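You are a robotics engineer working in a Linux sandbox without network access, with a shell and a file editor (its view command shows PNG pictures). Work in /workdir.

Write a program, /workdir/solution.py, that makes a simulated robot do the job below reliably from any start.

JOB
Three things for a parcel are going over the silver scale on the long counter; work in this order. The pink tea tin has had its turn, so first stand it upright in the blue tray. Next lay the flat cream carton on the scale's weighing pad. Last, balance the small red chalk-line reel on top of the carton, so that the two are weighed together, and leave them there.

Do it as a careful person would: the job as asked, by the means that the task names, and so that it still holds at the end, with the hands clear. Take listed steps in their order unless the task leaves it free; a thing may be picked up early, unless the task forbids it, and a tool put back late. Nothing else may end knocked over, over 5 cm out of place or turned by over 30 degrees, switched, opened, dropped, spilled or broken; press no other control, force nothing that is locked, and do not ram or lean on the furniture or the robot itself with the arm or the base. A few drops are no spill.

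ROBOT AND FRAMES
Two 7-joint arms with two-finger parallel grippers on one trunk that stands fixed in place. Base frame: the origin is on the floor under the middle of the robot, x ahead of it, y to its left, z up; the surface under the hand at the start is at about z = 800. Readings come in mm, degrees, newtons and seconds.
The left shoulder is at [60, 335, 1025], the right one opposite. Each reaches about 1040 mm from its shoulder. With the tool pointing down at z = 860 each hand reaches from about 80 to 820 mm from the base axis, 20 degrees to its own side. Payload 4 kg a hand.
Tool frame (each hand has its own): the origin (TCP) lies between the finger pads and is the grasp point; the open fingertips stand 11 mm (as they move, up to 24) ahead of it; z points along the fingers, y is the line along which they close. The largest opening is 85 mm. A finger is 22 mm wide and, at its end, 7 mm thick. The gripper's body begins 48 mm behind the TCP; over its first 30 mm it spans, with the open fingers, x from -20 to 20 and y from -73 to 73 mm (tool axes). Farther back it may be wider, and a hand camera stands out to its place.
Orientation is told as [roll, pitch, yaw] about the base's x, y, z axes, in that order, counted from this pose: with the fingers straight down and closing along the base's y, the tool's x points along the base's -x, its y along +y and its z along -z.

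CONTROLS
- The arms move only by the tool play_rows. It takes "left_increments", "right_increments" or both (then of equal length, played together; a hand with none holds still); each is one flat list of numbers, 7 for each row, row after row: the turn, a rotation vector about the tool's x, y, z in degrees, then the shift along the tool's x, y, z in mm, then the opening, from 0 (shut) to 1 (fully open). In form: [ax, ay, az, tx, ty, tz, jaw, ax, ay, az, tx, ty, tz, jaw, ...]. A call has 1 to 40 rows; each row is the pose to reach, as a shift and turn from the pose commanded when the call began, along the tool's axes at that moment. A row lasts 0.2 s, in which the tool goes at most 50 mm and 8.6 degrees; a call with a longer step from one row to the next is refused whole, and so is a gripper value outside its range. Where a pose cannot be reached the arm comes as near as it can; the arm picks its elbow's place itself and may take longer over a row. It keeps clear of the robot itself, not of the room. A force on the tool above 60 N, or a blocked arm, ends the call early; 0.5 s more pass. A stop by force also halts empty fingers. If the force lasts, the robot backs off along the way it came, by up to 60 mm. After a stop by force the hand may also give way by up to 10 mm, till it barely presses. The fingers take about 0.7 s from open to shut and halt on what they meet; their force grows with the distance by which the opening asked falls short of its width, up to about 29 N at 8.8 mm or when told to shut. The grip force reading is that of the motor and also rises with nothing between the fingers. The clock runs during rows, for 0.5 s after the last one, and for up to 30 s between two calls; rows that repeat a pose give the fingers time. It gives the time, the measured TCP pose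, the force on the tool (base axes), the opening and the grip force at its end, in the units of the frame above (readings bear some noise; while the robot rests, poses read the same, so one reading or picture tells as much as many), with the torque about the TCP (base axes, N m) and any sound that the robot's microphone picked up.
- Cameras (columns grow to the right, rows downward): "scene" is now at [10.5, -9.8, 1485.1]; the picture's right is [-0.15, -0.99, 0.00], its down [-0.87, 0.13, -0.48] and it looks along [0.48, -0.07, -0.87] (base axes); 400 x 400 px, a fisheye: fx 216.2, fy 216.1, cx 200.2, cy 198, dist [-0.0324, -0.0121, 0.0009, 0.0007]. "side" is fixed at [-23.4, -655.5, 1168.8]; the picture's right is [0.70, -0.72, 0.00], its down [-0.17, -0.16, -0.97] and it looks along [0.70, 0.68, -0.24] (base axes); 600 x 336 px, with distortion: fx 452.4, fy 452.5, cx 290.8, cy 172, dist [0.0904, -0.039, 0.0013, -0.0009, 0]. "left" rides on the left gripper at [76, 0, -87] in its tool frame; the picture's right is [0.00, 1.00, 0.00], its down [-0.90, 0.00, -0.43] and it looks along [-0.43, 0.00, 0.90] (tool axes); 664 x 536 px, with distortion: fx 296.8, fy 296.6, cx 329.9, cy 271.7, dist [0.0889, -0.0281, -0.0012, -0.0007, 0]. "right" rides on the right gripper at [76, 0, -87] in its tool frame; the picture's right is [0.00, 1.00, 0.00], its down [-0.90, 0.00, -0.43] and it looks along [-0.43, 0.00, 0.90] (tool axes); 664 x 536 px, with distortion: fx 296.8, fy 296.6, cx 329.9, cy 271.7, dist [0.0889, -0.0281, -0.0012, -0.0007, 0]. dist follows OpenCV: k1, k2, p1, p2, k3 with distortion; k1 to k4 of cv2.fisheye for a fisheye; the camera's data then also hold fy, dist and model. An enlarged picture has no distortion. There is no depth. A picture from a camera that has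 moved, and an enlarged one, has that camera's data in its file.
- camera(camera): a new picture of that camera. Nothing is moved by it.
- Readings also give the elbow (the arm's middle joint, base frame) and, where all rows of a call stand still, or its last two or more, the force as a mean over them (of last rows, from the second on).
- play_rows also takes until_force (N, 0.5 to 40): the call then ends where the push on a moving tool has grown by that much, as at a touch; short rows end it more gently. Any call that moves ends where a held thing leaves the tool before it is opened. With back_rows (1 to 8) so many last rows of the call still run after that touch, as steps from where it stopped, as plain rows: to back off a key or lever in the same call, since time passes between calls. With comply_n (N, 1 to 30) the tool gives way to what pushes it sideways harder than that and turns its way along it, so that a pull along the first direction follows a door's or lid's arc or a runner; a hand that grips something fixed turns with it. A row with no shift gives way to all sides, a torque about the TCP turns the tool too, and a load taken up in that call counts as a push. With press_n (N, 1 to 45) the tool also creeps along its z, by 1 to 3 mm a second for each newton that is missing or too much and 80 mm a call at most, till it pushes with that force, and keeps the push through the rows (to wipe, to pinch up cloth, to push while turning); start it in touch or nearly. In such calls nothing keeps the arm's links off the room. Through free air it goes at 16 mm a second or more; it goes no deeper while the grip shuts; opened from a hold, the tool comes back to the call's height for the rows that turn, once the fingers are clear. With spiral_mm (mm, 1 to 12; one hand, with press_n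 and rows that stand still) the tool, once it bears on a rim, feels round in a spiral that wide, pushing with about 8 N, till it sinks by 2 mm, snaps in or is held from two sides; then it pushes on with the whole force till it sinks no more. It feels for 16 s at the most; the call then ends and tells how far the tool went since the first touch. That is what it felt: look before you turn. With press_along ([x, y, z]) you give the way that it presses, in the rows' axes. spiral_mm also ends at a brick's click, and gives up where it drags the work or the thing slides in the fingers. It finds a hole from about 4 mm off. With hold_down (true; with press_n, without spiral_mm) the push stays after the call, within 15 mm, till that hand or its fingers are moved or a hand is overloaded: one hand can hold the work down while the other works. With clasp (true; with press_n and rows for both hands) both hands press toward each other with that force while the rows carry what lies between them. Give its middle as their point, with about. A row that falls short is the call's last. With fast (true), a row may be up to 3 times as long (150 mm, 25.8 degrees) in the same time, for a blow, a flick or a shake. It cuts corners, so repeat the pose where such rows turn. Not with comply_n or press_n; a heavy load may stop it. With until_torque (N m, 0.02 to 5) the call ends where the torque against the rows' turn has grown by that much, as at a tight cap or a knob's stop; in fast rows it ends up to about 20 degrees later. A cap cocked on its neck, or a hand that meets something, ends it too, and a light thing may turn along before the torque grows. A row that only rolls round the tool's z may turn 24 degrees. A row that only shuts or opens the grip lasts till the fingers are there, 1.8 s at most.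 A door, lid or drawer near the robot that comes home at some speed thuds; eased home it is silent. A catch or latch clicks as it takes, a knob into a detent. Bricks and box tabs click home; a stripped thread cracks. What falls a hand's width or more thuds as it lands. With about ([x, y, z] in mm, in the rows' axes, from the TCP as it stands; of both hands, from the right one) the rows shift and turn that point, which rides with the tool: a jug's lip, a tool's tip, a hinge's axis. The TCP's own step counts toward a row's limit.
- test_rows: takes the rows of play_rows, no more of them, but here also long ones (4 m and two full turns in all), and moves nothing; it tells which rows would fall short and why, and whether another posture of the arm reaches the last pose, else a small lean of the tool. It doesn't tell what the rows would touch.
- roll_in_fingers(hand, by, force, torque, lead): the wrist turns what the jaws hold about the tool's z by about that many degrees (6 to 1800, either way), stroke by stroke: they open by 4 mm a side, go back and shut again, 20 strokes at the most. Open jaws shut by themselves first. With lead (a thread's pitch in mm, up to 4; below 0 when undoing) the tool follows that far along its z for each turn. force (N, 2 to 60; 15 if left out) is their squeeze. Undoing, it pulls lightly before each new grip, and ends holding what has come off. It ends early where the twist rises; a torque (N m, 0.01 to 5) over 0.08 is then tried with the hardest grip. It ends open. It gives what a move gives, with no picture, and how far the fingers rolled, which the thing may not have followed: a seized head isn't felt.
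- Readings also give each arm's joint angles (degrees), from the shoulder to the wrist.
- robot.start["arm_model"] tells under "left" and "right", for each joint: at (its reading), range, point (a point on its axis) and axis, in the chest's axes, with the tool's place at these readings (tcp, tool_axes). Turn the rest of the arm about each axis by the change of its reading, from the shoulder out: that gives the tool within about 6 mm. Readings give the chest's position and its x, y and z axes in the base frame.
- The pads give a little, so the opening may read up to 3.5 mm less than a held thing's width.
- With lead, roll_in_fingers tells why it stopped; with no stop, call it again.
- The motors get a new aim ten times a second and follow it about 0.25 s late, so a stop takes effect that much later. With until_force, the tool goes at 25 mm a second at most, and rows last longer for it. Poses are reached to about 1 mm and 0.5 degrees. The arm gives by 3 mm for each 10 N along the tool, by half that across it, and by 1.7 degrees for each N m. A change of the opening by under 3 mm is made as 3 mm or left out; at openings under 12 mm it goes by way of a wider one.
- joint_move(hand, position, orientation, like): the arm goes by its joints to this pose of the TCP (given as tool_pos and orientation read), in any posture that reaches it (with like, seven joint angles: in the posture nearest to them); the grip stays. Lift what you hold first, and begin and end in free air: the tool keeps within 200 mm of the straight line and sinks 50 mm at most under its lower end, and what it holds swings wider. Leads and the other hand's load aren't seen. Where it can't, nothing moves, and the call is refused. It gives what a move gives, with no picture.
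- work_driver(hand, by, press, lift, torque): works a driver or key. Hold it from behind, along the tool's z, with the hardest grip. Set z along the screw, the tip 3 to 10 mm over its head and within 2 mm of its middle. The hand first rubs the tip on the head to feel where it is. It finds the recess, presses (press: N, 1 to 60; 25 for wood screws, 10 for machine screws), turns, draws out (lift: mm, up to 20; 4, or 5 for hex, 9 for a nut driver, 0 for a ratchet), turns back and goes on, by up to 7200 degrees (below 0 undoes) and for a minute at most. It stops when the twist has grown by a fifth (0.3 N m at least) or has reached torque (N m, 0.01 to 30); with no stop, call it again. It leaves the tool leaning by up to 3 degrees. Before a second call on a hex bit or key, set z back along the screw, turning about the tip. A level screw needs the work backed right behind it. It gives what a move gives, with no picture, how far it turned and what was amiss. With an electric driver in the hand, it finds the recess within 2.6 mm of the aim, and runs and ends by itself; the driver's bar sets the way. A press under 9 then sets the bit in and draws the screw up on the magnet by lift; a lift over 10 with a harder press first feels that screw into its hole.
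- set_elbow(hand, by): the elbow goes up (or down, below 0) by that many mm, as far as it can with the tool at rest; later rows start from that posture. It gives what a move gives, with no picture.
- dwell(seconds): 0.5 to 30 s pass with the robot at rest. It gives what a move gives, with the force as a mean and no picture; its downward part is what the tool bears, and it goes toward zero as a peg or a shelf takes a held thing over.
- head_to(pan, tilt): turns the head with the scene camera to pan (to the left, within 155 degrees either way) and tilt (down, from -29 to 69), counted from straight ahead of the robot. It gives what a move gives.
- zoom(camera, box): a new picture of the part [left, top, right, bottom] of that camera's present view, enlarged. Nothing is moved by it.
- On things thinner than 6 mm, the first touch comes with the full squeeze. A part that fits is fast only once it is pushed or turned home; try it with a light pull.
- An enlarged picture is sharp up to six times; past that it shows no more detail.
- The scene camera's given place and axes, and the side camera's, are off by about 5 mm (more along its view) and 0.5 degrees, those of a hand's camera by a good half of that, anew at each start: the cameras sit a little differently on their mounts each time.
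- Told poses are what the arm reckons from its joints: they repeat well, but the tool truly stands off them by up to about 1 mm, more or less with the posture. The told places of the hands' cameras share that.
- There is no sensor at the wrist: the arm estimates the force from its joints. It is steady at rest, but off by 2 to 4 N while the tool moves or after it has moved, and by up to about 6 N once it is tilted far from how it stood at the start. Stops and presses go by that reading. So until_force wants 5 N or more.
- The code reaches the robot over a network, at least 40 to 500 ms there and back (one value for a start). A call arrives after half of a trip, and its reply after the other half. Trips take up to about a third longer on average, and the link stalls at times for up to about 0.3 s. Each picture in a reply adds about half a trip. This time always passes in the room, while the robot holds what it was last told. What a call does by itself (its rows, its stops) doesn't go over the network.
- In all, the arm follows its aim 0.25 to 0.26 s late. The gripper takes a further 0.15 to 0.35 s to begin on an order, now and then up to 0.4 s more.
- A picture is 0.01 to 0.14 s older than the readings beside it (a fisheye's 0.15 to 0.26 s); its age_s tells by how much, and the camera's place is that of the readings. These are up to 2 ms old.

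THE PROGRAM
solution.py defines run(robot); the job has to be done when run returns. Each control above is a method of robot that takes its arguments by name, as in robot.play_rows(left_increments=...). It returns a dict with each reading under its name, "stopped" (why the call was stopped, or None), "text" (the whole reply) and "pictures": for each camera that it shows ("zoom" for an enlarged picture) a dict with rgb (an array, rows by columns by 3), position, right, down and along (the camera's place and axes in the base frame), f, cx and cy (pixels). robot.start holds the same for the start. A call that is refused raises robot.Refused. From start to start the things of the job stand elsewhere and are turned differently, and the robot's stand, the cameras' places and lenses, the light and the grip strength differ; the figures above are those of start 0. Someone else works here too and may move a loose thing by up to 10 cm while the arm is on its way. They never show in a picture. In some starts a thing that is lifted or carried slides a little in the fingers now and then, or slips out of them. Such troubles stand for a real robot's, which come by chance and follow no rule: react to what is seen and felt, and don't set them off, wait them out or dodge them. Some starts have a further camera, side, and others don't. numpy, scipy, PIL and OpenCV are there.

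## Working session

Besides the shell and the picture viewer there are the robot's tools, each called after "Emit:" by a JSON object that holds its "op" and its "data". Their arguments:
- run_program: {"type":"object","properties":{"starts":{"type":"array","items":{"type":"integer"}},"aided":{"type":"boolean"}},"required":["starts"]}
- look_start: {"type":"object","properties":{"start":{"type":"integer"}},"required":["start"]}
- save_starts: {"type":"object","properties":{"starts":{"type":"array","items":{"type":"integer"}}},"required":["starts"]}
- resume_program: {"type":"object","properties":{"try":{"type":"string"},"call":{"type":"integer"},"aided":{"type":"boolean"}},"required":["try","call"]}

Start 0 reads:
clock: 0.0
left_tool_pos: [418.4, 191.2, 1155.4]
left_orientation: [0.0, -0.1, 0.0]
left_ft_force: [0.0, 0.0, 0.0]
left_ft_torque: [0.0, 0.0, 0.0]
left_gripper_width: 85.2
left_grasp_force: 0.1
left_joint angles: [-0.6, 11.5, -28.0, 75.0, 5.4, 94.8, 153.5]
left_elbow: [140.9, 337.0, 1438.0]
right_tool_pos: [433.1, -156.0, 1113.2]
right_orientation: [0.0, 0.0, -0.1]
right_ft_force: [0.0, 0.0, 0.0]
right_ft_torque: [0.0, 0.0, 0.0]
right_gripper_width: 85.2
right_grasp_force: 0.2
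right_joint angles: [-1.6, 16.9, -37.2, 77.7, 10.1, 88.7, 145.3]
right_elbow: [177.9, -340.1, 1428.9]
chest position: [-0.2, -0.0, 1024.8]
chest axes: [[1.0, 0.0, 0.0], [0.0, 1.0, 0.0], [0.0, 0.0, 1.0]]
head pan, tilt: [-8.4, 61.0]
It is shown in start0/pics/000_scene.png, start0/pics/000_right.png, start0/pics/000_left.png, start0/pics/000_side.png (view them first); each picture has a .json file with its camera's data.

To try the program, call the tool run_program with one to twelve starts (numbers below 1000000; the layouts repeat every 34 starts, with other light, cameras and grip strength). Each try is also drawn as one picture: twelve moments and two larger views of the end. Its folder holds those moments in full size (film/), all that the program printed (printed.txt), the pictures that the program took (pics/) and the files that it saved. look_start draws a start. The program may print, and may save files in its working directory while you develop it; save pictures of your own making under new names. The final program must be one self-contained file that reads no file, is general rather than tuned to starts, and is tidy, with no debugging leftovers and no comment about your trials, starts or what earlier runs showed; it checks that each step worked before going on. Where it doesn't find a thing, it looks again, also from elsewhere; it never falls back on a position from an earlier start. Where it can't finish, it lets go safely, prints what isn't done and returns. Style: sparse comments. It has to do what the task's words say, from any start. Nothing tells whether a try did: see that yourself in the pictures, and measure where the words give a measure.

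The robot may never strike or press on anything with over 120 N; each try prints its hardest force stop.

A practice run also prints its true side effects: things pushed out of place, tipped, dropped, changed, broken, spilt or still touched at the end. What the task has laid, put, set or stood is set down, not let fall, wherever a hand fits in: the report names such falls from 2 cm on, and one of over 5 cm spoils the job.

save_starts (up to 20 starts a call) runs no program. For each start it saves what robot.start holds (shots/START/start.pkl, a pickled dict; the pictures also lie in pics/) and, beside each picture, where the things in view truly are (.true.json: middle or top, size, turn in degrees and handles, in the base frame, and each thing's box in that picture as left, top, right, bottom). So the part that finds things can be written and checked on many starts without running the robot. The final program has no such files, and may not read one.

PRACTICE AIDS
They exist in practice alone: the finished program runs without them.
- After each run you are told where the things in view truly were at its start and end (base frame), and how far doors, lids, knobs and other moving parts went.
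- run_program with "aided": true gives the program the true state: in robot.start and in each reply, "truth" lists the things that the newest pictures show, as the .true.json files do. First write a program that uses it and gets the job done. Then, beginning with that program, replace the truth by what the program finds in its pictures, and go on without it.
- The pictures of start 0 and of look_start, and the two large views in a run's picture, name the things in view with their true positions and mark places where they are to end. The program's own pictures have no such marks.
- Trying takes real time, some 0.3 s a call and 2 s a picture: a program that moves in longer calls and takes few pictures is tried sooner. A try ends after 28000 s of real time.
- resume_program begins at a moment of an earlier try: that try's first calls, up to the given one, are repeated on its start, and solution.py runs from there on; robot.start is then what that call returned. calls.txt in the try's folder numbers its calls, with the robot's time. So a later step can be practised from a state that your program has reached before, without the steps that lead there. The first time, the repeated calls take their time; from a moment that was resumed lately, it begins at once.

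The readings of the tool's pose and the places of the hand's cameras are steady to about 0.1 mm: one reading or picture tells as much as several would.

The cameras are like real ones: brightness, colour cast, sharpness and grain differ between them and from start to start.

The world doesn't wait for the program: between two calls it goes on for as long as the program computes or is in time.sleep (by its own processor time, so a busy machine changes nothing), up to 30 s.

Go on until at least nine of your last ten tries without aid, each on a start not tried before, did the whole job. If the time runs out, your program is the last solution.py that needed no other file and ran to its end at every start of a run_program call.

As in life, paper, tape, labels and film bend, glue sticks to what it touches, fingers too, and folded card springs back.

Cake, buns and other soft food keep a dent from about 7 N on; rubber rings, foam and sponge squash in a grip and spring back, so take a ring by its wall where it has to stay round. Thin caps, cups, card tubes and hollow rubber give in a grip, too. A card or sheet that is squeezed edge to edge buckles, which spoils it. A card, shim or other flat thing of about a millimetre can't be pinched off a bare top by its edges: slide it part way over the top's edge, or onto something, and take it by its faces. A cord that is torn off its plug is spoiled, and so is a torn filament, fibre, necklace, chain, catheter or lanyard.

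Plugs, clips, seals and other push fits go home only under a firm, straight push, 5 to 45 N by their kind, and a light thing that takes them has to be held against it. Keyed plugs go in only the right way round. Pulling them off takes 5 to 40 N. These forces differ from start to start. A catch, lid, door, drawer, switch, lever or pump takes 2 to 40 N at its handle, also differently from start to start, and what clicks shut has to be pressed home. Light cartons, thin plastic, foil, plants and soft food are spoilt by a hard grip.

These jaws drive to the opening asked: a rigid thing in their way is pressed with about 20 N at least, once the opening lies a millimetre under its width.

```bash
cd /workdir; ls -laR . | head -50; cat start0/pics/*.json; nproc; python3 -c "import cv2, scipy, numpy; print(cv2.__version__, scipy.__version__, numpy.__version__)"
```

```text
.:
total 16
drwxr-xr-x  4 agent agent 4096 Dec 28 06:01 .
drwxr-xr-x 22 root  root  4096 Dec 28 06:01 ..
drwxr-xr-x  2 agent agent 4096 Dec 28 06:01 pics
drwxr-xr-x  3 agent agent 4096 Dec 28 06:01 start0

./pics:
total 8
drwxr-xr-x 2 agent agent 4096 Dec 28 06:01 .
drwxr-xr-x 4 agent agent 4096 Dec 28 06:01 ..

./start0:
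total 12
drwxr-xr-x 3 agent agent 4096 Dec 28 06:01 .
drwxr-xr-x 4 agent agent 4096 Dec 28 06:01 ..
drwxr-xr-x 2 agent agent 4096 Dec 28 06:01 pics

./start0/pics:
total 1360
drwxr-xr-x 2 agent agent   4096 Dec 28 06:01 .
drwxr-xr-x 3 agent agent   4096 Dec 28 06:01 ..
-rw-r--r-- 1 agent agent    270 Jan  1  1970 000_left.json
-rw-r--r-- 1 agent agent 421834 Jan  1  1970 000_left.png
-rw-r--r-- 1 agent agent    272 Jan  1  1970 000_right.json
-rw-r--r-- 1 agent agent 408265 Jan  1  1970 000_right.png
-rw-r--r-- 1 agent agent    272 Jan  1  1970 000_scene.json
-rw-r--r-- 1 agent agent 254549 Jan  1  1970 000_scene.png
-rw-r--r-- 1 agent agent    275 Jan  1  1970 000_side.json
-rw-r--r-- 1 agent agent 275627 Jan  1  1970 000_side.png
{"position": [341.7, 190.4, 1241.5], "right": [0.0011, 1.0, 0.0005], "down": [0.9021, -0.0013, 0.4317], "along": [0.4317, -0.0, -0.9021], "f": 296.8, "cx": 329.9, "cy": 271.7, "fy": 296.6, "dist": [0.0889, -0.0281, -0.0012, -0.0007, 0], "model": "radial", "age_s": 0.04}{"position": [357.3, -155.9, 1200.7], "right": [0.002, 1.0, 0.0003], "down": [0.9023, -0.0019, 0.431], "along": [0.431, -0.0006, -0.9023], "f": 296.8, "cx": 329.9, "cy": 271.7, "fy": 296.6, "dist": [0.0889, -0.0281, -0.0012, -0.0007, 0], "model": "radial", "age_s": 0.043}{"position": [10.5, -9.8, 1485.1], "right": [-0.1462, -0.9893, 0.0], "down": [-0.8653, 0.1279, -0.4846], "along": [0.4794, -0.0708, -0.8747], "f": 216.2, "cx": 200.2, "cy": 198.0, "fy": 216.1, "dist": [-0.0324, -0.0121, 0.0009, 0.0007], "model": "fisheye", "age_s": 0.243}{"position": [-23.4, -655.5, 1168.8], "right": [0.6977, -0.7164, 0.0], "down": [-0.1687, -0.1643, -0.9719], "along": [0.6962, 0.6781, -0.2355], "f": 452.4, "cx": 290.8, "cy": 172.0, "fy": 452.5, "dist": [0.0904, -0.039, 0.0013, -0.0009, 0], "model":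 "radial", "age_s": 0.101}2
4.12.0 1.16.1 2.3.5
```

View /workdir/start0/pics/000_scene.png

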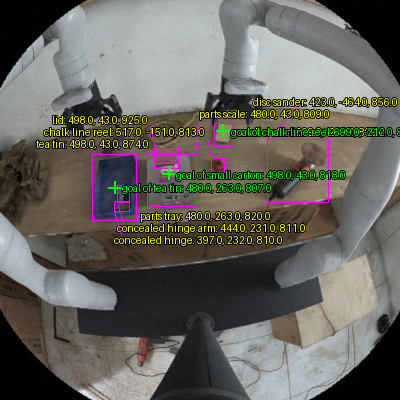

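View /workdir/start0/pics/000_right.png

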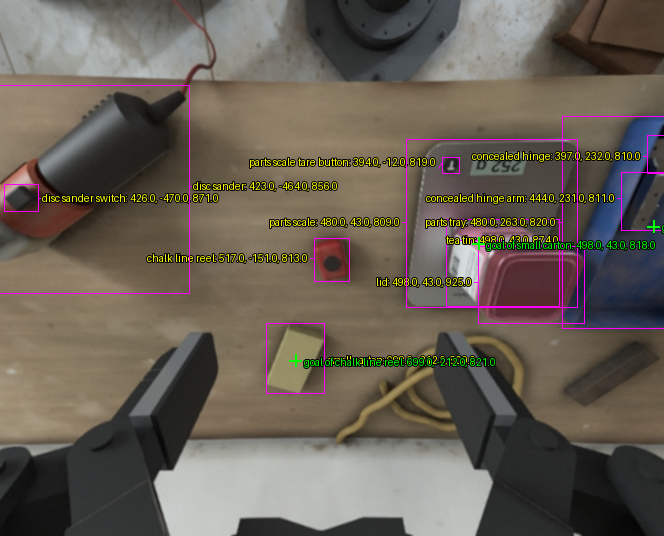

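View /workdir/start0/pics/000_left.png

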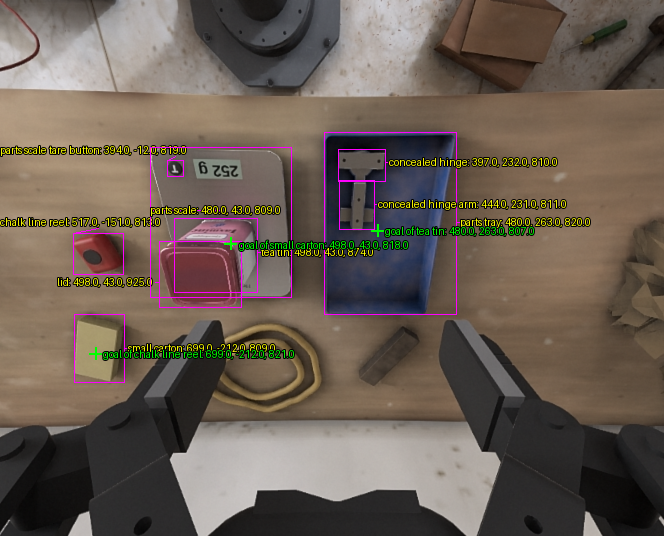

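View /workdir/start0/pics/000_side.png

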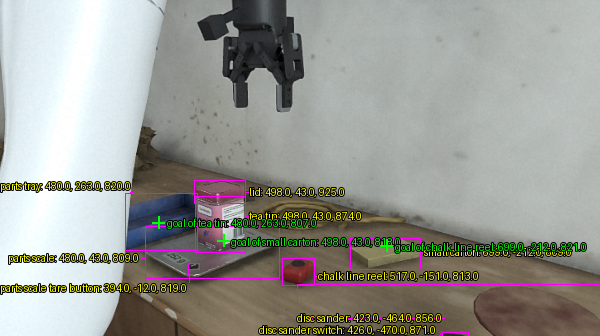

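Emit:
{"op": "save_starts", "data": {"starts": [0,1,2,3,4,5,6,7,8,9,10,11,12,13,14,15,16,17,18,19]}}

```text
shots/0: start.pkl, pics/000_scene.true.json, pics/000_right.true.json, pics/000_left.true.json, pics/000_side.true.json
shots/1: start.pkl, pics/000_scene.true.json, pics/000_right.true.json, pics/000_left.true.json, pics/000_side.true.json
shots/2: start.pkl, pics/000_scene.true.json, pics/000_right.true.json, pics/000_left.true.json, pics/000_side.true.json
shots/3: start.pkl, pics/000_scene.true.json, pics/000_right.true.json, pics/000_left.true.json, pics/000_side.true.json
shots/4: start.pkl, pics/000_scene.true.json, pics/000_right.true.json, pics/000_left.true.json, pics/000_side.true.json
shots/5: start.pkl, pics/000_scene.true.json, pics/000_right.true.json, pics/000_left.true.json, pics/000_side.true.json
shots/6: start.pkl, pics/000_scene.true.json, pics/000_right.true.json, pics/000_left.true.json, pics/000_side.true.json
shots/7: start.pkl, pics/000_scene.true.json, pics/000_right.true.json, pics/000_left.true.json, pics/000_side.true.json
shots/8: start.pkl, pics/000_scene.true.json, pics/000_right.true.json, pics/000_left.true.json, pics/000_side.true.json
shots/9: start.pkl, pics/000_scene.true.json, pics/000_right.true.json, pics/000_left.true.json, pics/000_side.true.json
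shots/10: start.pkl, pics/000_scene.true.json, pics/000_right.true.json, pics/000_left.true.json, pics/000_side.true.json
shots/11: start.pkl, pics/000_scene.true.json, pics/000_right.true.json, pics/000_left.true.json, pics/000_side.true.json
shots/12: start.pkl, pics/000_scene.true.json, pics/000_right.true.json, pics/000_left.true.json, pics/000_side.true.json
shots/13: start.pkl, pics/000_scene.true.json, pics/000_right.true.json, pics/000_left.true.json, pics/000_side.true.json
shots/14: start.pkl, pics/000_scene.true.json, pics/000_right.true.json, pics/000_left.true.json, pics/000_side.true.json
shots/15: start.pkl, pics/000_scene.true.json, pics/000_right.true.json, pics/000_left.true.json, pics/000_side.true.json
shots/16: start.pkl, pics/000_scene.true.json, pics/000_right.true.json, pics/000_left.true.json, pics/000_side.true.json
shots/17: start.pkl, pics/000_scene.true.json, pics/000_right.true.json, pics/000_left.true.json, pics/000_side.true.json
shots/18: start.pkl, pics/000_scene.true.json, pics/000_right.true.json, pics/000_left.true.json, pics/000_side.true.json
shots/19: start.pkl, pics/000_scene.true.json, pics/000_right.true.json, pics/000_left.true.json, pics/000_side.true.json
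```

```bash
cd /workdir; ls -R shots/0; cat shots/0/pics/000_left.true.json; echo; python3 -c "
import pickle
d=pickle.load(open('shots/0/start.pkl','rb'))
for k,v in d.items():
    if k=='pictures':
        for c,p in v.items(): print(c,{a:(b.shape if a=='rgb' else b) for a,b in p.items()})
    else: print(k,repr(v))
"
```

```text
shots/0:
pics
start.pkl

shots/0/pics:
000_left.json
000_left.png
000_left.true.json
000_right.json
000_right.png
000_right.true.json
000_scene.json
000_scene.png
000_scene.true.json
000_side.json
000_side.png
000_side.true.json
{"time_s": 0.0, "things": [{"name": "tea tin", "centre": [498.0, 43.0, 874.0], "size": [74.0, 74.0, 113.0], "yaw": -90.0, "tilt": 0, "foot_top_z": [818.0, 931.0], "box": [174, 218, 257, 292]}, {"name": "parts tray", "centre": [480.0, 263.0, 820.0], "size": [260.0, 160.0, 40.0], "yaw": 0.0, "tilt": 0, "foot_top_z": [800.0, 840.0], "box": [324, 132, 456, 314]}, {"name": "small carton", "centre": [699.0, -212.0, 809.0], "size": [120.0, 60.0, 18.0], "yaw": -21.0, "tilt": 0, "foot_top_z": [800.0, 818.0], "box": [74, 314, 124, 382]}, {"name": "parts scale pan", "top": [498.0, 43.0, 818.0], "size": [146.0, 140.0], "yaw": -90.0}, {"name": "chalk line reel", "centre": [517.0, -151.0, 813.0], "size": [55.0, 40.0, 26.0], "yaw": 15.0, "tilt": 0, "foot_top_z": [800.0, 826.0], "box": [73, 233, 123, 274]}, {"name": "lid", "centre": [498.0, 43.0, 925.0], "size": [82.0, 82.0, 18.0], "yaw": -90.0, "tilt": 0, "foot_top_z": [916.0, 934.0], "box": [159, 241, 241, 307]}, {"name": "parts scale tare button", "centre": [394.0, -12.0, 819.0], "handles": [[394.0, -12.0, 821.0]], "moves": "slides", "axis": [0.0, 0.0, -1.0], "now": -0.0, "shut_open": [0.0, 2.0], "box": [167, 160, 183, 176]}, {"name": "concealed hinge arm", "centre": [444.0, 231.0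, 811.0], "moves": "turns", "axis": [-0.03, -1.0, 0.0], "pivot": [406.0, 232.0, 813.0], "now": -0.0, "shut_open": [0.0, 100.0], "box": [339, 180, 374, 229]}, {"name": "concealed hinge", "centre": [397.0, 232.0, 810.0], "size": [56.0, 60.0, 13.0], "yaw": -2.0, "tilt": 0, "foot_top_z": [804.0, 817.0], "box": [338, 149, 385, 181]}, {"name": "parts scale", "centre": [480.0, 43.0, 809.0], "size": [170.0, 220.0, 18.0], "yaw": -90.0, "tilt": 0, "foot_top_z": [800.0, 818.0], "box": [150, 147, 291, 297]}, {"name": "disc sander switch", "centre": [426.0, -470.0, 871.0], "moves": "slides", "axis": [0.53, -0.85, 0.0], "now": 0.0, "shut_open": [0.0, 12.0]}, {"name": "disc sander", "centre": [423.0, -464.0, 856.0], "size": [291.0, 122.0, 112.0], "yaw": -58.0, "tilt": 4, "foot_top_z": [796.0, 916.0]}]}
stopped None
text 'clock: 0.0\nleft_tool_pos: [418.4, 191.2, 1155.4]\nleft_orientation: [0.0, -0.1, 0.0]\nleft_ft_force: [0.0, 0.0, 0.0]\nleft_ft_torque: [0.0, 0.0, 0.0]\nleft_gripper_width: 85.2\nleft_grasp_force: 0.1\nleft_joint angles: [-0.6, 11.5, -28.0, 75.0, 5.4, 94.8, 153.5]\nleft_elbow: [140.9, 337.0, 1438.0]\nright_tool_pos: [433.1, -156.0, 1113.2]\nright_orientation: [0.0, 0.0, -0.1]\nright_ft_force: [0.0, 0.0, 0.0]\nright_ft_torque: [0.0, 0.0, 0.0]\nright_gripper_width: 85.2\nright_grasp_force: 0.2\nright_joint angles: [-1.6, 16.9, -37.2, 77.7, 10.1, 88.7, 145.3]\nright_elbow: [177.9, -340.1, 1428.9]\nchest position: [-0.2, -0.0, 1024.8]\nchest axes: [[1.0, 0.0, 0.0], [0.0, 1.0, 0.0], [0.0, 0.0, 1.0]]\nhead pan, tilt: [-8.4, 61.0]'
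clock 0.0
left_tool_pos [418.4, 191.2, 1155.4]
left_orientation [0.0, -0.1, 0.0]
left_ft_force [0.0, 0.0, 0.0]
left_ft_torque [0.0, 0.0, 0.0]
left_gripper_width 85.2
left_grasp_force 0.1
left_joint angles [-0.6, 11.5, -28.0, 75.0, 5.4, 94.8, 153.5]
left_elbow [140.9, 337.0, 1438.0]
right_tool_pos [433.1, -156.0, 1113.2]
right_orientation [0.0, 0.0, -0.1]
right_ft_force [0.0, 0.0, 0.0]
right_ft_torque [0.0, 0.0, 0.0]
right_gripper_width 85.2
right_grasp_force 0.2
right_joint angles [-1.6, 16.9, -37.2, 77.7, 10.1, 88.7, 145.3]
right_elbow [177.9, -340.1, 1428.9]
chest position [-0.2, -0.0, 1024.8]
chest axes [[1.0, 0.0, 0.0], [0.0, 1.0, 0.0], [0.0, 0.0, 1.0]]
head pan, tilt [-8.4, 61.0]
scene {'position': array([  10.5,   -9.8, 1485.1]), 'right': array([-0.1462, -0.9893,  0.    ]), 'down': array([-0.8653,  0.1279, -0.4846]), 'along': array([ 0.4794, -0.0708, -0.8747]), 'f': 216.2, 'cx': 200.2, 'cy': 198.0, 'fy': 216.1, 'dist': array([-0.0324, -0.0121,  0.0009,  0.0007]), 'model': 'fisheye', 'age_s': 0.243, 'rgb': (400, 400, 3)}
right {'position': array([ 357.3, -155.9, 1200.7]), 'right': array([2.e-03, 1.e+00, 3.e-04]), 'down': array([ 0.9023, -0.0019,  0.431 ]), 'along': array([ 4.310e-01, -6.000e-04, -9.023e-01]), 'f': 296.8, 'cx': 329.9, 'cy': 271.7, 'fy': 296.6, 'dist': array([ 0.0889, -0.0281, -0.0012, -0.0007,  0.    ]), 'model': 'radial', 'age_s': 0.043, 'rgb': (536, 664, 3)}
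left {'position': array([ 341.7,  190.4, 1241.5]), 'right': array([1.1e-03, 1.0e+00, 5.0e-04]), 'down': array([ 0.9021, -0.0013,  0.4317]), 'along': array([ 0.4317, -0.    , -0.9021]), 'f': 296.8, 'cx': 329.9, 'cy': 271.7, 'fy': 296.6, 'dist': array([ 0.0889, -0.0281, -0.0012, -0.0007,  0.    ]), 'model': 'radial', 'age_s': 0.04, 'rgb': (536, 664, 3)}
side {'position': array([ -23.4, -655.5, 1168.8]), 'right': array([ 0.6977, -0.7164,  0.    ]), 'down': array([-0.1687, -0.1643, -0.9719]), 'along': array([ 0.6962,  0.6781, -0.2355]), 'f': 452.4, 'cx': 290.8, 'cy': 172.0, 'fy': 452.5, 'dist': array([ 0.0904, -0.039 ,  0.0013, -0.0009,  0.    ]), 'model': 'radial', 'age_s': 0.101, 'rgb': (336, 600, 3)}
arm_model {'left': {'at': [-0.58, 11.45, -28.0, 75.02, 5.4, 94.77, 153.51], 'range': [[-175.0, 175.0], [-126.0, 126.0], [-175.0, 175.0], [2.0, 145.0], [-175.0, 175.0], [-117.0, 117.0], [-175.0, 175.0]], 'point': [[60.0, 330.0, -128.4], [59.9, 335.4, 0.0], [101.7, 342.2, 206.2], [140.6, 336.9, 413.0], [323.6, 238.6, 431.1], [417.9, 191.4, 440.0], [418.0, 191.2, 272.5]], 'axis': [[0.0, 0.0, -1.0], [-0.0101, 0.9999, 0.0], [0.1986, 0.002, 0.9801], [0.4512, 0.8875, -0.0932], [0.8918, -0.4446, 0.084], [0.4461, 0.895, 0.0006], [0.001, 0.0002, -1.0]], 'slides': [False, False, False, False, False, False, False], 'tcp': [418.2, 191.3, 130.5], 'tool_axes': [[-1.0, 0.0001, -0.001], [0.0001, 1.0, 0.0002], [0.001, 0.0002, -1.0]]}, 'right': {'at': [-1.57, 16.86, -37.16, 77.7, 10.1, 88.73, 145.34], 'range': [[-175.0, 175.0], [-126.0, 126.0], [-175.0, 175.0], [2.0, 145.0], [-175.0, 175.0], [-117.0, 117.0], [-175.0, 175.0]], 'point': [[60.0, -330.0, -128.4], [59.9, -335.4, 0.0], [120.7, -343.4, 201.3], [178.1, -339.9, 403.8], [346.1, -216.4, 400.3], [433.2, -156.1, 398.0], [433.1, -156.0, 230.5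]], 'axis': [[0.0, 0.0, 1.0], [0.0275, 0.9996, 0.0], [-0.2899, 0.008, -0.957], [-0.5559, 0.8126, 0.1752], [-0.8229, -0.5677, 0.022], [-0.5679, 0.8231, -0.0001], [-0.0002, 0.0, 1.0]], 'slides': [False, False, False, False, False, False, False], 'tcp': [433.1, -156.0, 88.5], 'tool_axes': [[-1.0, 0.001, -0.0002], [0.001, 1.0, 0.0], [0.0002, 0.0, -1.0]]}}
```

Emit:
{"op": "save_starts", "data": {"starts": [20,21,22,23,24,25,26,27,28,29,30,31,32,33,34,35,36,37,38,39]}}

```text
shots/20: start.pkl, pics/000_scene.true.json, pics/000_right.true.json, pics/000_left.true.json, pics/000_side.true.json
shots/21: start.pkl, pics/000_scene.true.json, pics/000_right.true.json, pics/000_left.true.json, pics/000_side.true.json
shots/22: start.pkl, pics/000_scene.true.json, pics/000_right.true.json, pics/000_left.true.json, pics/000_side.true.json
shots/23: start.pkl, pics/000_scene.true.json, pics/000_right.true.json, pics/000_left.true.json, pics/000_side.true.json
shots/24: start.pkl, pics/000_scene.true.json, pics/000_right.true.json, pics/000_left.true.json, pics/000_side.true.json
shots/25: start.pkl, pics/000_scene.true.json, pics/000_right.true.json, pics/000_left.true.json, pics/000_side.true.json
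shots/26: start.pkl, pics/000_scene.true.json, pics/000_right.true.json, pics/000_left.true.json, pics/000_side.true.json
shots/27: start.pkl, pics/000_scene.true.json, pics/000_right.true.json, pics/000_left.true.json, pics/000_side.true.json
shots/28: start.pkl, pics/000_scene.true.json, pics/000_right.true.json, pics/000_left.true.json, pics/000_side.true.json
shots/29: start.pkl, pics/000_scene.true.json, pics/000_right.true.json, pics/000_left.true.json, pics/000_side.true.json
shots/30: start.pkl, pics/000_scene.true.json, pics/000_right.true.json, pics/000_left.true.json, pics/000_side.true.json
shots/31: start.pkl, pics/000_scene.true.json, pics/000_right.true.json, pics/000_left.true.json, pics/000_side.true.json
shots/32: start.pkl, pics/000_scene.true.json, pics/000_right.true.json, pics/000_left.true.json, pics/000_side.true.json
shots/33: start.pkl, pics/000_scene.true.json, pics/000_right.true.json, pics/000_left.true.json, pics/000_side.true.json
shots/34: start.pkl, pics/000_scene.true.json, pics/000_right.true.json, pics/000_left.true.json, pics/000_side.true.json
shots/35: start.pkl, pics/000_scene.true.json, pics/000_right.true.json, pics/000_left.true.json, pics/000_side.true.json
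shots/36: start.pkl, pics/000_scene.true.json, pics/000_right.true.json, pics/000_left.true.json, pics/000_side.true.json
shots/37: start.pkl, pics/000_scene.true.json, pics/000_right.true.json, pics/000_left.true.json, pics/000_side.true.json
shots/38: start.pkl, pics/000_scene.true.json, pics/000_right.true.json, pics/000_left.true.json, pics/000_side.true.json
shots/39: start.pkl, pics/000_scene.true.json, pics/000_right.true.json, pics/000_left.true.json, pics/000_side.true.json
```

```bash
cd /workdir; cat > tab.py <<'E'
import json,glob,pickle,sys
def truth(s):
    T={}
    for f in glob.glob(f'shots/{s}/pics/*.true.json'):
        for t in json.load(open(f))['things']: T[t['name']]=t
    return T
if __name__=='__main__':
  for s in range(int(sys.argv[1]),int(sys.argv[2])):
    T=truth(s); d=pickle.load(open(f'shots/{s}/start.pkl','rb'))
    print('==',s,d['left_tool_pos'],d['right_tool_pos'],d['left_orientation'],d['right_orientation'],d['chest position'],d['head pan, tilt'],list(d['pictures']))
    for n in sorted(T):
        t=T[n]
        if 'size' in t: print('   ',n,t.get('centre',t.get('top')),t['size'],t['yaw'],t.get('tilt'),t.get('foot_top_z'))
E
python3 tab.py 0 20
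```

```text
== 0 [418.4, 191.2, 1155.4] [433.1, -156.0, 1113.2] [0.0, -0.1, 0.0] [0.0, 0.0, -0.1] [-0.2, -0.0, 1024.8] [-8.4, 61.0] ['scene', 'right', 'left', 'side']
    chalk line reel [517.0, -151.0, 813.0] [55.0, 40.0, 26.0] 15.0 0 [800.0, 826.0]
    concealed hinge [397.0, 232.0, 810.0] [56.0, 60.0, 13.0] -2.0 0 [804.0, 817.0]
    disc sander [423.0, -464.0, 856.0] [291.0, 122.0, 112.0] -58.0 4 [796.0, 916.0]
    lid [498.0, 43.0, 925.0] [82.0, 82.0, 18.0] -90.0 0 [916.0, 934.0]
    parts scale [480.0, 43.0, 809.0] [170.0, 220.0, 18.0] -90.0 0 [800.0, 818.0]
    parts scale pan [498.0, 43.0, 818.0] [146.0, 140.0] -90.0 None None
    parts tray [480.0, 263.0, 820.0] [260.0, 160.0, 40.0] 0.0 0 [800.0, 840.0]
    small carton [699.0, -212.0, 809.0] [120.0, 60.0, 18.0] -21.0 0 [800.0, 818.0]
    tea tin [498.0, 43.0, 874.0] [74.0, 74.0, 113.0] -90.0 0 [818.0, 931.0]
== 1 [414.9, 198.4, 1140.2] [424.3, -177.3, 1087.8] [0.0, 0.0, 0.0] [0.0, 0.0, -0.1] [-0.1, -0.1, 1024.7] [13.0, 58.1] ['scene', 'right', 'left', 'side']
    chalk line reel [413.0, -182.0, 813.0] [55.0, 40.0, 26.0] 28.0 0 [800.0, 826.0]
    concealed hinge [430.0, 318.0, 810.0] [56.0, 60.0, 13.0] -1.0 0 [804.0, 817.0]
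    disc sander [473.0, -414.0, 856.0] [291.0, 122.0, 112.0] -58.0 4 [796.0, 916.0]
    lid [548.0, 108.0, 925.0] [82.0, 82.0, 18.0] -90.0 0 [916.0, 934.0]
    parts scale [530.0, 108.0, 809.0] [170.0, 220.0, 18.0] -90.0 0 [800.0, 818.0]
    parts scale pan [548.0, 108.0, 818.0] [146.0, 140.0] -90.0 None None
    parts tray [513.0, 350.0, 820.0] [260.0, 160.0, 40.0] 1.0 0 [800.0, 840.0]
    small carton [561.0, -190.0, 809.0] [120.0, 60.0, 18.0] 22.0 0 [800.0, 818.0]
    tea tin [548.0, 108.0, 874.0] [74.0, 74.0, 113.0] -90.0 0 [818.0, 931.0]
== 2 [361.4, 105.0, 1144.6] [401.6, -223.4, 1095.2] [0.0, 0.0, 0.0] [0.0, -0.1, 0.1] [-0.0, 0.1, 1024.7] [17.7, 68.8] ['scene', 'right', 'left', 'side']
    chalk line reel [380.0, -246.0, 813.0] [55.0, 40.0, 26.0] 135.0 0 [800.0, 826.0]
    concealed hinge [499.0, 151.0, 810.0] [56.0, 60.0, 13.0] 81.0 0 [804.0, 817.0]
    disc sander [423.0, -514.0, 856.0] [291.0, 122.0, 112.0] -58.0 4 [796.0, 916.0]
    lid [459.0, -50.0, 925.0] [82.0, 82.0, 18.0] -90.0 0 [916.0, 934.0]
    parts scale [441.0, -50.0, 809.0] [170.0, 220.0, 18.0] -90.0 0 [800.0, 818.0]
    parts scale pan [459.0, -50.0, 818.0] [146.0, 140.0] -90.0 None None
    parts tray [480.0, 237.0, 820.0] [260.0, 160.0, 40.0] 82.0 0 [800.0, 840.0]
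    small carton [543.0, -245.0, 809.0] [120.0, 60.0, 18.0] 122.0 0 [800.0, 818.0]
    tea tin [459.0, -50.0, 874.0] [74.0, 74.0, 113.0] -90.0 0 [818.0, 931.0]
== 3 [400.6, 225.4, 1158.6] [348.2, -141.9, 1166.6] [0.0, 0.0, 0.0] [0.0, 0.0, 0.0] [0.1, -0.0, 1024.8] [14.4, 68.8] ['scene', 'right', 'left', 'side']
    chalk line reel [500.0, -202.0, 813.0] [55.0, 40.0, 26.0] -96.0 0 [800.0, 826.0]
    concealed hinge [497.0, 309.0, 810.0] [56.0, 60.0, 13.0] 171.0 0 [804.0, 817.0]
    lid [448.0, 89.0, 925.0] [82.0, 82.0, 18.0] -90.0 0 [916.0, 934.0]
    parts scale [430.0, 89.0, 809.0] [170.0, 220.0, 18.0] -90.0 0 [800.0, 818.0]
    parts tray [411.0, 289.0, 820.0] [260.0, 160.0, 40.0] 173.0 0 [800.0, 840.0]
    small carton [502.0, -83.0, 809.0] [120.0, 60.0, 18.0] -146.0 0 [800.0, 818.0]
    tea tin [448.0, 89.0, 874.0] [74.0, 74.0, 113.0] -90.0 0 [818.0, 931.0]
== 4 [434.6, 150.2, 1099.2] [414.7, -198.5, 1078.8] [0.0, 0.0, 0.0] [0.0, 0.0, 0.0] [0.1, -0.1, 1024.8] [22.4, 50.5] ['scene', 'right', 'left', 'side']
    chalk line reel [384.0, -148.0, 813.0] [55.0, 40.0, 26.0] 57.0 0 [800.0, 826.0]
    concealed hinge [467.0, 390.0, 810.0] [56.0, 60.0, 13.0] -91.0 0 [804.0, 817.0]
    disc sander [373.0, -464.0, 856.0] [291.0, 122.0, 112.0] -58.0 4 [796.0, 916.0]
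    lid [448.0, 68.0, 925.0] [82.0, 82.0, 18.0] -90.0 0 [916.0, 934.0]
    parts scale [430.0, 68.0, 809.0] [170.0, 220.0, 18.0] -90.0 0 [800.0, 818.0]
    parts tray [499.0, 308.0, 820.0] [260.0, 160.0, 40.0] -89.0 0 [800.0, 840.0]
    rubbing stone [672.0, 322.0, 810.0] [130.0, 35.0, 20.0] -35.0 0 [800.0, 820.0]
    small carton [597.0, -351.0, 809.0] [120.0, 60.0, 18.0] -111.0 0 [800.0, 818.0]
    tea tin [448.0, 68.0, 874.0] [74.0, 74.0, 113.0] -90.0 0 [818.0, 931.0]
== 5 [473.2, 267.8, 1064.5] [368.8, -74.8, 1154.2] [0.0, 0.0, 0.0] [0.0, 0.0, 0.0] [-0.0, 0.1, 1024.8] [40.5, 52.0] ['scene', 'right', 'left', 'side']
    chalk line reel [423.0, 4.0, 813.0] [55.0, 40.0, 26.0] 148.0 0 [800.0, 826.0]
    concealed hinge [397.0, 325.0, 810.0] [56.0, 60.0, 13.0] -2.0 0 [804.0, 817.0]
    lid [498.0, 136.0, 925.0] [82.0, 82.0, 18.0] -90.0 0 [916.0, 934.0]
    parts scale [480.0, 136.0, 809.0] [170.0, 220.0, 18.0] -90.0 0 [800.0, 818.0]
    parts scale pan [498.0, 136.0, 818.0] [146.0, 140.0] -90.0 None None
    parts tray [480.0, 356.0, 820.0] [260.0, 160.0, 40.0] 0.0 0 [800.0, 840.0]
    rubbing stone [722.0, 391.0, 810.0] [130.0, 35.0, 20.0] -35.0 0 [800.0, 820.0]
    small carton [480.0, -122.0, 809.0] [120.0, 60.0, 18.0] 163.0 0 [800.0, 818.0]
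    tea tin [498.0, 136.0, 874.0] [74.0, 74.0, 113.0] -90.0 0 [818.0, 931.0]
== 6 [421.5, 183.9, 1108.7] [423.6, -179.1, 1101.8] [0.1, 0.1, 0.0] [0.0, 0.0, 0.0] [-0.1, 0.1, 1024.9] [0.3, 37.9] ['scene', 'right', 'left', 'side']
    chalk line reel [548.0, -179.0, 813.0] [55.0, 40.0, 26.0] 164.0 0 [800.0, 826.0]
    concealed hinge [563.0, 293.0, 810.0] [56.0, 60.0, 13.0] 172.0 0 [804.0, 817.0]
    disc sander [473.0, -464.0, 856.0] [291.0, 122.0, 112.0] -58.0 4 [796.0, 916.0]
    lid [548.0, 61.0, 925.0] [82.0, 82.0, 18.0] -90.0 0 [916.0, 934.0]
    parts scale [530.0, 61.0, 809.0] [170.0, 220.0, 18.0] -90.0 0 [800.0, 818.0]
    parts scale pan [548.0, 61.0, 818.0] [146.0, 140.0] -90.0 None None
    parts tray [477.0, 271.0, 820.0] [260.0, 160.0, 40.0] 174.0 0 [800.0, 840.0]
    small carton [689.0, -293.0, 809.0] [120.0, 60.0, 18.0] 95.0 0 [800.0, 818.0]
    tea tin [548.0, 61.0, 874.0] [74.0, 74.0, 113.0] -90.0 0 [818.0, 931.0]
== 7 [452.6, 301.6, 1104.9] [446.0, -113.1, 1074.5] [0.0, -0.1, 0.1] [0.1, -0.1, 0.0] [0.1, 0.0, 1024.8] [32.5, 53.7] ['scene', 'right', 'left', 'side']
    chalk line reel [462.0, -44.0, 813.0] [55.0, 40.0, 26.0] 125.0 0 [800.0, 826.0]
    concealed hinge [447.0, 278.0, 810.0] [56.0, 60.0, 13.0] -2.0 0 [804.0, 817.0]
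    disc sander [473.0, -464.0, 856.0] [291.0, 122.0, 112.0] -58.0 4 [796.0, 916.0]
    lid [548.0, 89.0, 925.0] [82.0, 82.0, 18.0] -90.0 0 [916.0, 934.0]
    parts scale [530.0, 89.0, 809.0] [170.0, 220.0, 18.0] -90.0 0 [800.0, 818.0]
    parts scale pan [548.0, 89.0, 818.0] [146.0, 140.0] -90.0 None None
    parts tray [530.0, 309.0, 820.0] [260.0, 160.0, 40.0] 0.0 0 [800.0, 840.0]
    rubbing stone [772.0, 344.0, 810.0] [130.0, 35.0, 20.0] -35.0 0 [800.0, 820.0]
    small carton [546.0, -165.0, 809.0] [120.0, 60.0, 18.0] 28.0 0 [800.0, 818.0]
    tea tin [548.0, 89.0, 874.0] [74.0, 74.0, 113.0] -90.0 0 [818.0, 931.0]
== 8 [419.6, 189.3, 1090.1] [435.1, -147.9, 1144.3] [0.0, 0.0, 0.1] [0.0, 0.0, 0.0] [-0.1, -0.0, 1024.8] [20.6, 68.8] ['scene', 'right', 'left', 'side']
    chalk line reel [331.0, -259.0, 813.0] [55.0, 40.0, 26.0] 142.0 0 [800.0, 826.0]
    concealed hinge [347.0, 262.0, 810.0] [56.0, 60.0, 13.0] -2.0 0 [804.0, 817.0]
    disc sander [373.0, -464.0, 856.0] [291.0, 122.0, 112.0] -58.0 4 [796.0, 916.0]
    lid [448.0, 73.0, 925.0] [82.0, 82.0, 18.0] -90.0 0 [916.0, 934.0]
    parts scale [430.0, 73.0, 809.0] [170.0, 220.0, 18.0] -90.0 0 [800.0, 818.0]
    parts tray [430.0, 293.0, 820.0] [260.0, 160.0, 40.0] 0.0 0 [800.0, 840.0]
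    rubbing stone [672.0, 327.0, 810.0] [130.0, 35.0, 20.0] -35.0 0 [800.0, 820.0]
    small carton [596.0, -235.0, 809.0] [120.0, 60.0, 18.0] 160.0 0 [800.0, 818.0]
    tea tin [448.0, 73.0, 874.0] [74.0, 74.0, 113.0] -90.0 0 [818.0, 931.0]
== 9 [461.3, 287.2, 1064.7] [432.6, -155.4, 1104.1] [0.0, 0.0, 0.0] [0.0, 0.0, 0.0] [-0.2, 0.0, 1024.8] [2.7, 68.8] ['scene', 'right', 'left', 'side']
    chalk line reel [574.0, -29.0, 813.0] [55.0, 40.0, 26.0] -165.0 0 [800.0, 826.0]
    concealed hinge [329.0, 293.0, 810.0] [56.0, 60.0, 13.0] 0.0 0 [804.0, 817.0]
    disc sander [423.0, -414.0, 856.0] [291.0, 122.0, 112.0] -58.0 4 [796.0, 916.0]
    lid [498.0, 106.0, 925.0] [82.0, 82.0, 18.0] -90.0 0 [916.0, 934.0]
    parts scale [480.0, 106.0, 809.0] [170.0, 220.0, 18.0] -90.0 0 [800.0, 818.0]
    parts scale pan [498.0, 106.0, 818.0] [146.0, 140.0] -90.0 None None
    parts tray [411.0, 326.0, 820.0] [260.0, 160.0, 40.0] 1.0 0 [800.0, 840.0]
    rubbing stone [722.0, 360.0, 810.0] [130.0, 35.0, 20.0] -35.0 0 [800.0, 820.0]
    small carton [557.0, -128.0, 809.0] [120.0, 60.0, 18.0] 31.0 0 [800.0, 818.0]
    tea tin [498.0, 106.0, 874.0] [74.0, 74.0, 113.0] -90.0 0 [818.0, 931.0]
== 10 [493.1, 319.3, 1069.7] [438.5, -138.8, 1084.2] [0.0, 0.0, 0.0] [0.0, -0.1, 0.0] [0.1, 0.2, 1024.9] [28.2, 61.9] ['scene', 'right', 'left', 'side']
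    chalk line reel [426.0, -63.0, 813.0] [55.0, 40.0, 26.0] 74.0 0 [800.0, 826.0]
    concealed hinge [397.0, 296.0, 810.0] [56.0, 60.0, 13.0] -2.0 0 [804.0, 817.0]
    disc sander [423.0, -514.0, 856.0] [291.0, 122.0, 112.0] -58.0 4 [796.0, 916.0]
    lid [498.0, 107.0, 925.0] [82.0, 82.0, 18.0] -90.0 0 [916.0, 934.0]
    parts scale [480.0, 107.0, 809.0] [170.0, 220.0, 18.0] -90.0 0 [800.0, 818.0]
    parts scale pan [498.0, 107.0, 818.0] [146.0, 140.0] -90.0 None None
    parts tray [480.0, 327.0, 820.0] [260.0, 160.0, 40.0] 0.0 0 [800.0, 840.0]
    rubbing stone [722.0, 362.0, 810.0] [130.0, 35.0, 20.0] -35.0 0 [800.0, 820.0]
    small carton [524.0, -204.0, 809.0] [120.0, 60.0, 18.0] 69.0 0 [800.0, 818.0]
    tea tin [498.0, 107.0, 874.0] [74.0, 74.0, 113.0] -90.0 0 [818.0, 931.0]
    wad of brown packing [570.0, 650.0, 870.0] [130.0, 200.0, 140.0] -90.0 0 [800.0, 940.0]
== 11 [425.6, 174.1, 1147.1] [426.3, -173.2, 1100.6] [0.0, 0.0, 0.0] [0.0, -0.3, 0.0] [0.1, 0.0, 1024.8] [14.6, 63.3] ['scene', 'right', 'left', 'side']
    chalk line reel [417.0, -180.0, 813.0] [55.0, 40.0, 26.0] -141.0 0 [800.0, 826.0]
    concealed hinge [504.0, 350.0, 810.0] [56.0, 60.0, 13.0] -152.0 0 [804.0, 817.0]
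    disc sander [423.0, -464.0, 856.0] [291.0, 122.0, 112.0] -58.0 4 [796.0, 916.0]
    lid [498.0, 46.0, 925.0] [82.0, 82.0, 18.0] -90.0 0 [916.0, 934.0]
    parts scale [480.0, 46.0, 809.0] [170.0, 220.0, 18.0] -90.0 0 [800.0, 818.0]
    parts scale pan [498.0, 46.0, 818.0] [146.0, 140.0] -90.0 None None
    parts tray [447.0, 282.0, 820.0] [260.0, 160.0, 40.0] -150.0 0 [800.0, 840.0]
    small carton [572.0, -128.0, 809.0] [120.0, 60.0, 18.0] 109.0 0 [800.0, 818.0]
    tea tin [498.0, 46.0, 874.0] [74.0, 74.0, 113.0] -90.0 0 [818.0, 931.0]
== 12 [436.7, 143.1, 1060.5] [488.5, -239.3, 1072.9] [0.0, 0.0, 0.0] [0.0, -0.1, 0.0] [-0.1, -0.0, 1024.7] [-1.0, 68.8] ['scene', 'right', 'left', 'side']
    chalk line reel [354.0, -210.0, 813.0] [55.0, 40.0, 26.0] -105.0 0 [800.0, 826.0]
    concealed hinge [398.0, 190.0, 810.0] [56.0, 60.0, 13.0] 86.0 0 [804.0, 817.0]
    disc sander [373.0, -464.0, 856.0] [291.0, 122.0, 112.0] -58.0 4 [796.0, 916.0]
    lid [448.0, 30.0, 925.0] [82.0, 82.0, 18.0] -90.0 0 [916.0, 934.0]
    parts scale [430.0, 30.0, 809.0] [170.0, 220.0, 18.0] -90.0 0 [800.0, 818.0]
    parts scale pan [448.0, 30.0, 818.0] [146.0, 140.0] -90.0 None None
    parts tray [371.0, 274.0, 820.0] [260.0, 160.0, 40.0] 87.0 0 [800.0, 840.0]
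    rubbing stone [672.0, 285.0, 810.0] [130.0, 35.0, 20.0] -35.0 0 [800.0, 820.0]
    small carton [659.0, -272.0, 809.0] [120.0, 60.0, 18.0] -106.0 0 [800.0, 818.0]
    tea tin [448.0, 30.0, 874.0] [74.0, 74.0, 113.0] -90.0 0 [818.0, 931.0]
== 13 [390.4, 244.3, 1150.1] [355.6, -122.9, 1148.5] [-0.1, -0.1, 0.1] [0.0, 0.0, 0.0] [0.0, 0.0, 1024.7] [7.2, 67.0] ['scene', 'right', 'left', 'side']
    chalk line reel [439.0, -61.0, 813.0] [55.0, 40.0, 26.0] -98.0 0 [800.0, 826.0]
    concealed hinge [287.0, 414.0, 810.0] [56.0, 60.0, 13.0] -76.0 0 [804.0, 817.0]
    disc sander [373.0, -414.0, 856.0] [291.0, 122.0, 112.0] -58.0 4 [796.0, 916.0]
    lid [448.0, 89.0, 925.0] [82.0, 82.0, 18.0] -90.0 0 [916.0, 934.0]
    parts scale [430.0, 89.0, 809.0] [170.0, 220.0, 18.0] -90.0 0 [800.0, 818.0]
    parts scale pan [448.0, 89.0, 818.0] [146.0, 140.0] -90.0 None None
    parts tray [339.0, 342.0, 820.0] [260.0, 160.0, 40.0] -75.0 0 [800.0, 840.0]
    small carton [645.0, -253.0, 809.0] [120.0, 60.0, 18.0] 46.0 0 [800.0, 818.0]
    tea tin [448.0, 89.0, 874.0] [74.0, 74.0, 113.0] -90.0 0 [818.0, 931.0]
== 14 [434.1, 149.7, 1064.4] [487.6, -239.1, 1062.2] [0.0, 0.0, -0.1] [0.3, -0.4, -0.2] [0.2, -0.1, 1024.7] [16.0, 50.8] ['scene', 'right', 'left', 'side']
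    chalk line reel [352.0, -257.0, 813.0] [55.0, 40.0, 26.0] 8.0 0 [800.0, 826.0]
    concealed hinge [330.0, 331.0, 810.0] [56.0, 60.0, 13.0] -51.0 0 [804.0, 817.0]
    disc sander [373.0, -464.0, 856.0] [291.0, 122.0, 112.0] -58.0 4 [796.0, 916.0]
    lid [420.0, 0.0, 925.0] [82.0, 82.0, 18.0] -90.0 0 [916.0, 934.0]
    parts scale [402.0, 0.0, 809.0] [170.0, 220.0, 18.0] -90.0 0 [800.0, 818.0]
    parts scale pan [420.0, 0.0, 818.0] [146.0, 140.0] -90.0 None None
    parts tray [408.0, 288.0, 820.0] [260.0, 160.0, 40.0] -49.0 0 [800.0, 840.0]
    rubbing stone [644.0, 255.0, 810.0] [130.0, 35.0, 20.0] -35.0 0 [800.0, 820.0]
    small carton [622.0, -248.0, 809.0] [120.0, 60.0, 18.0] 136.0 0 [800.0, 818.0]
    tea tin [420.0, 0.0, 874.0] [74.0, 74.0, 113.0] -90.0 0 [818.0, 931.0]
== 15 [383.3, 385.3, 1155.3] [375.5, -22.4, 1105.4] [0.0, 0.0, 0.0] [0.1, 0.1, -0.1] [0.1, 0.0, 1024.8] [28.2, 68.8] ['scene', 'right', 'left', 'side']
    chalk line reel [374.0, -55.0, 813.0] [55.0, 40.0, 26.0] -109.0 0 [800.0, 826.0]
    concealed hinge [397.0, 423.0, 810.0] [56.0, 60.0, 13.0] -2.0 0 [804.0, 817.0]
    lid [498.0, 234.0, 925.0] [82.0, 82.0, 18.0] -90.0 0 [916.0, 934.0]
    parts scale [480.0, 234.0, 809.0] [170.0, 220.0, 18.0] -90.0 0 [800.0, 818.0]
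    parts scale pan [498.0, 234.0, 818.0] [146.0, 140.0] -90.0 None None
    parts tray [480.0, 454.0, 820.0] [260.0, 160.0, 40.0] 0.0 0 [800.0, 840.0]
    small carton [534.0, 77.0, 809.0] [120.0, 60.0, 18.0] 11.0 0 [800.0, 818.0]
    tea tin [498.0, 234.0, 874.0] [74.0, 74.0, 113.0] -90.0 0 [818.0, 931.0]
== 16 [415.9, 197.1, 1165.0] [494.2, -226.2, 1059.4] [0.0, -0.1, 0.0] [0.0, 0.0, 0.0] [0.1, 0.0, 1024.7] [30.7, 51.1] ['scene', 'right', 'left', 'side']
    chalk line reel [365.0, -98.0, 813.0] [55.0, 40.0, 26.0] -95.0 0 [800.0, 826.0]
    concealed hinge [520.0, 344.0, 810.0] [56.0, 60.0, 13.0] -177.0 0 [804.0, 817.0]
    disc sander [423.0, -464.0, 856.0] [291.0, 122.0, 112.0] -58.0 4 [796.0, 916.0]
    lid [498.0, 34.0, 925.0] [82.0, 82.0, 18.0] -90.0 0 [916.0, 934.0]
    parts scale [480.0, 34.0, 809.0] [170.0, 220.0, 18.0] -90.0 0 [800.0, 818.0]
    parts scale pan [498.0, 34.0, 818.0] [146.0, 140.0] -90.0 None None
    parts tray [440.0, 306.0, 820.0] [260.0, 160.0, 40.0] -175.0 0 [800.0, 840.0]
    small carton [705.0, -215.0, 809.0] [120.0, 60.0, 18.0] 173.0 0 [800.0, 818.0]
    tea tin [498.0, 34.0, 874.0] [74.0, 74.0, 113.0] -90.0 0 [818.0, 931.0]
== 17 [377.1, 263.0, 1152.2] [354.7, -123.1, 1151.1] [0.0, 0.0, 0.0] [0.0, 0.0, 0.1] [0.1, -0.0, 1024.7] [2.5, 61.9] ['scene', 'right', 'left', 'side']
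    chalk line reel [369.0, -245.0, 813.0] [55.0, 40.0, 26.0] 158.0 0 [800.0, 826.0]
    concealed hinge [397.0, 346.0, 810.0] [56.0, 60.0, 13.0] -2.0 0 [804.0, 817.0]
    lid [498.0, 157.0, 925.0] [82.0, 82.0, 18.0] -90.0 0 [916.0, 934.0]
    parts scale [480.0, 157.0, 809.0] [170.0, 220.0, 18.0] -90.0 0 [800.0, 818.0]
    parts scale pan [498.0, 157.0, 818.0] [146.0, 140.0] -90.0 None None
    parts tray [480.0, 377.0, 820.0] [260.0, 160.0, 40.0] 0.0 0 [800.0, 840.0]
    small carton [535.0, -82.0, 809.0] [120.0, 60.0, 18.0] -46.0 0 [800.0, 818.0]
    tea tin [498.0, 157.0, 874.0] [74.0, 74.0, 113.0] -90.0 0 [818.0, 931.0]
== 18 [432.5, 329.2, 1088.0] [371.2, -61.2, 1137.8] [0.0, -0.1, 0.0] [0.0, 0.0, -0.1] [0.0, 0.1, 1024.8] [33.1, 35.4] ['scene', 'right', 'left', 'side']
    chalk line reel [486.0, -158.0, 813.0] [55.0, 40.0, 26.0] -118.0 0 [800.0, 826.0]
    concealed hinge [447.0, 378.0, 810.0] [56.0, 60.0, 13.0] -2.0 0 [804.0, 817.0]
    lid [548.0, 189.0, 925.0] [82.0, 82.0, 18.0] -90.0 0 [916.0, 934.0]
    parts scale [530.0, 189.0, 809.0] [170.0, 220.0, 18.0] -90.0 0 [800.0, 818.0]
    parts tray [530.0, 409.0, 820.0] [260.0, 160.0, 40.0] 0.0 0 [800.0, 840.0]
    small carton [613.0, 15.0, 809.0] [120.0, 60.0, 18.0] -17.0 0 [800.0, 818.0]
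    tea tin [548.0, 189.0, 874.0] [74.0, 74.0, 113.0] -90.0 0 [818.0, 931.0]
== 19 [434.9, 148.6, 1113.0] [421.8, -182.7, 1143.4] [0.0, 0.0, 0.0] [0.0, 0.0, 0.0] [0.0, -0.3, 1024.6] [6.7, 68.1] ['scene', 'right', 'left', 'side']
    chalk line reel [373.0, -216.0, 813.0] [55.0, 40.0, 26.0] -80.0 0 [800.0, 826.0]
    concealed hinge [516.0, 336.0, 810.0] [56.0, 60.0, 13.0] -142.0 0 [804.0, 817.0]
    disc sander [423.0, -514.0, 856.0] [291.0, 122.0, 112.0] -58.0 4 [796.0, 916.0]
    lid [498.0, -11.0, 925.0] [82.0, 82.0, 18.0] -90.0 0 [916.0, 934.0]
    parts scale [480.0, -11.0, 809.0] [170.0, 220.0, 18.0] -90.0 0 [800.0, 818.0]
    parts scale pan [498.0, -11.0, 818.0] [146.0, 140.0] -90.0 None None
    parts tray [471.0, 260.0, 820.0] [260.0, 160.0, 40.0] -141.0 0 [800.0, 840.0]
    rubbing stone [722.0, 243.0, 810.0] [130.0, 35.0, 20.0] -35.0 0 [800.0, 820.0]
    small carton [447.0, -209.0, 809.0] [120.0, 60.0, 18.0] 89.0 0 [800.0, 818.0]
    tea tin [498.0, -11.0, 874.0] [74.0, 74.0, 113.0] -90.0 0 [818.0, 931.0]
```

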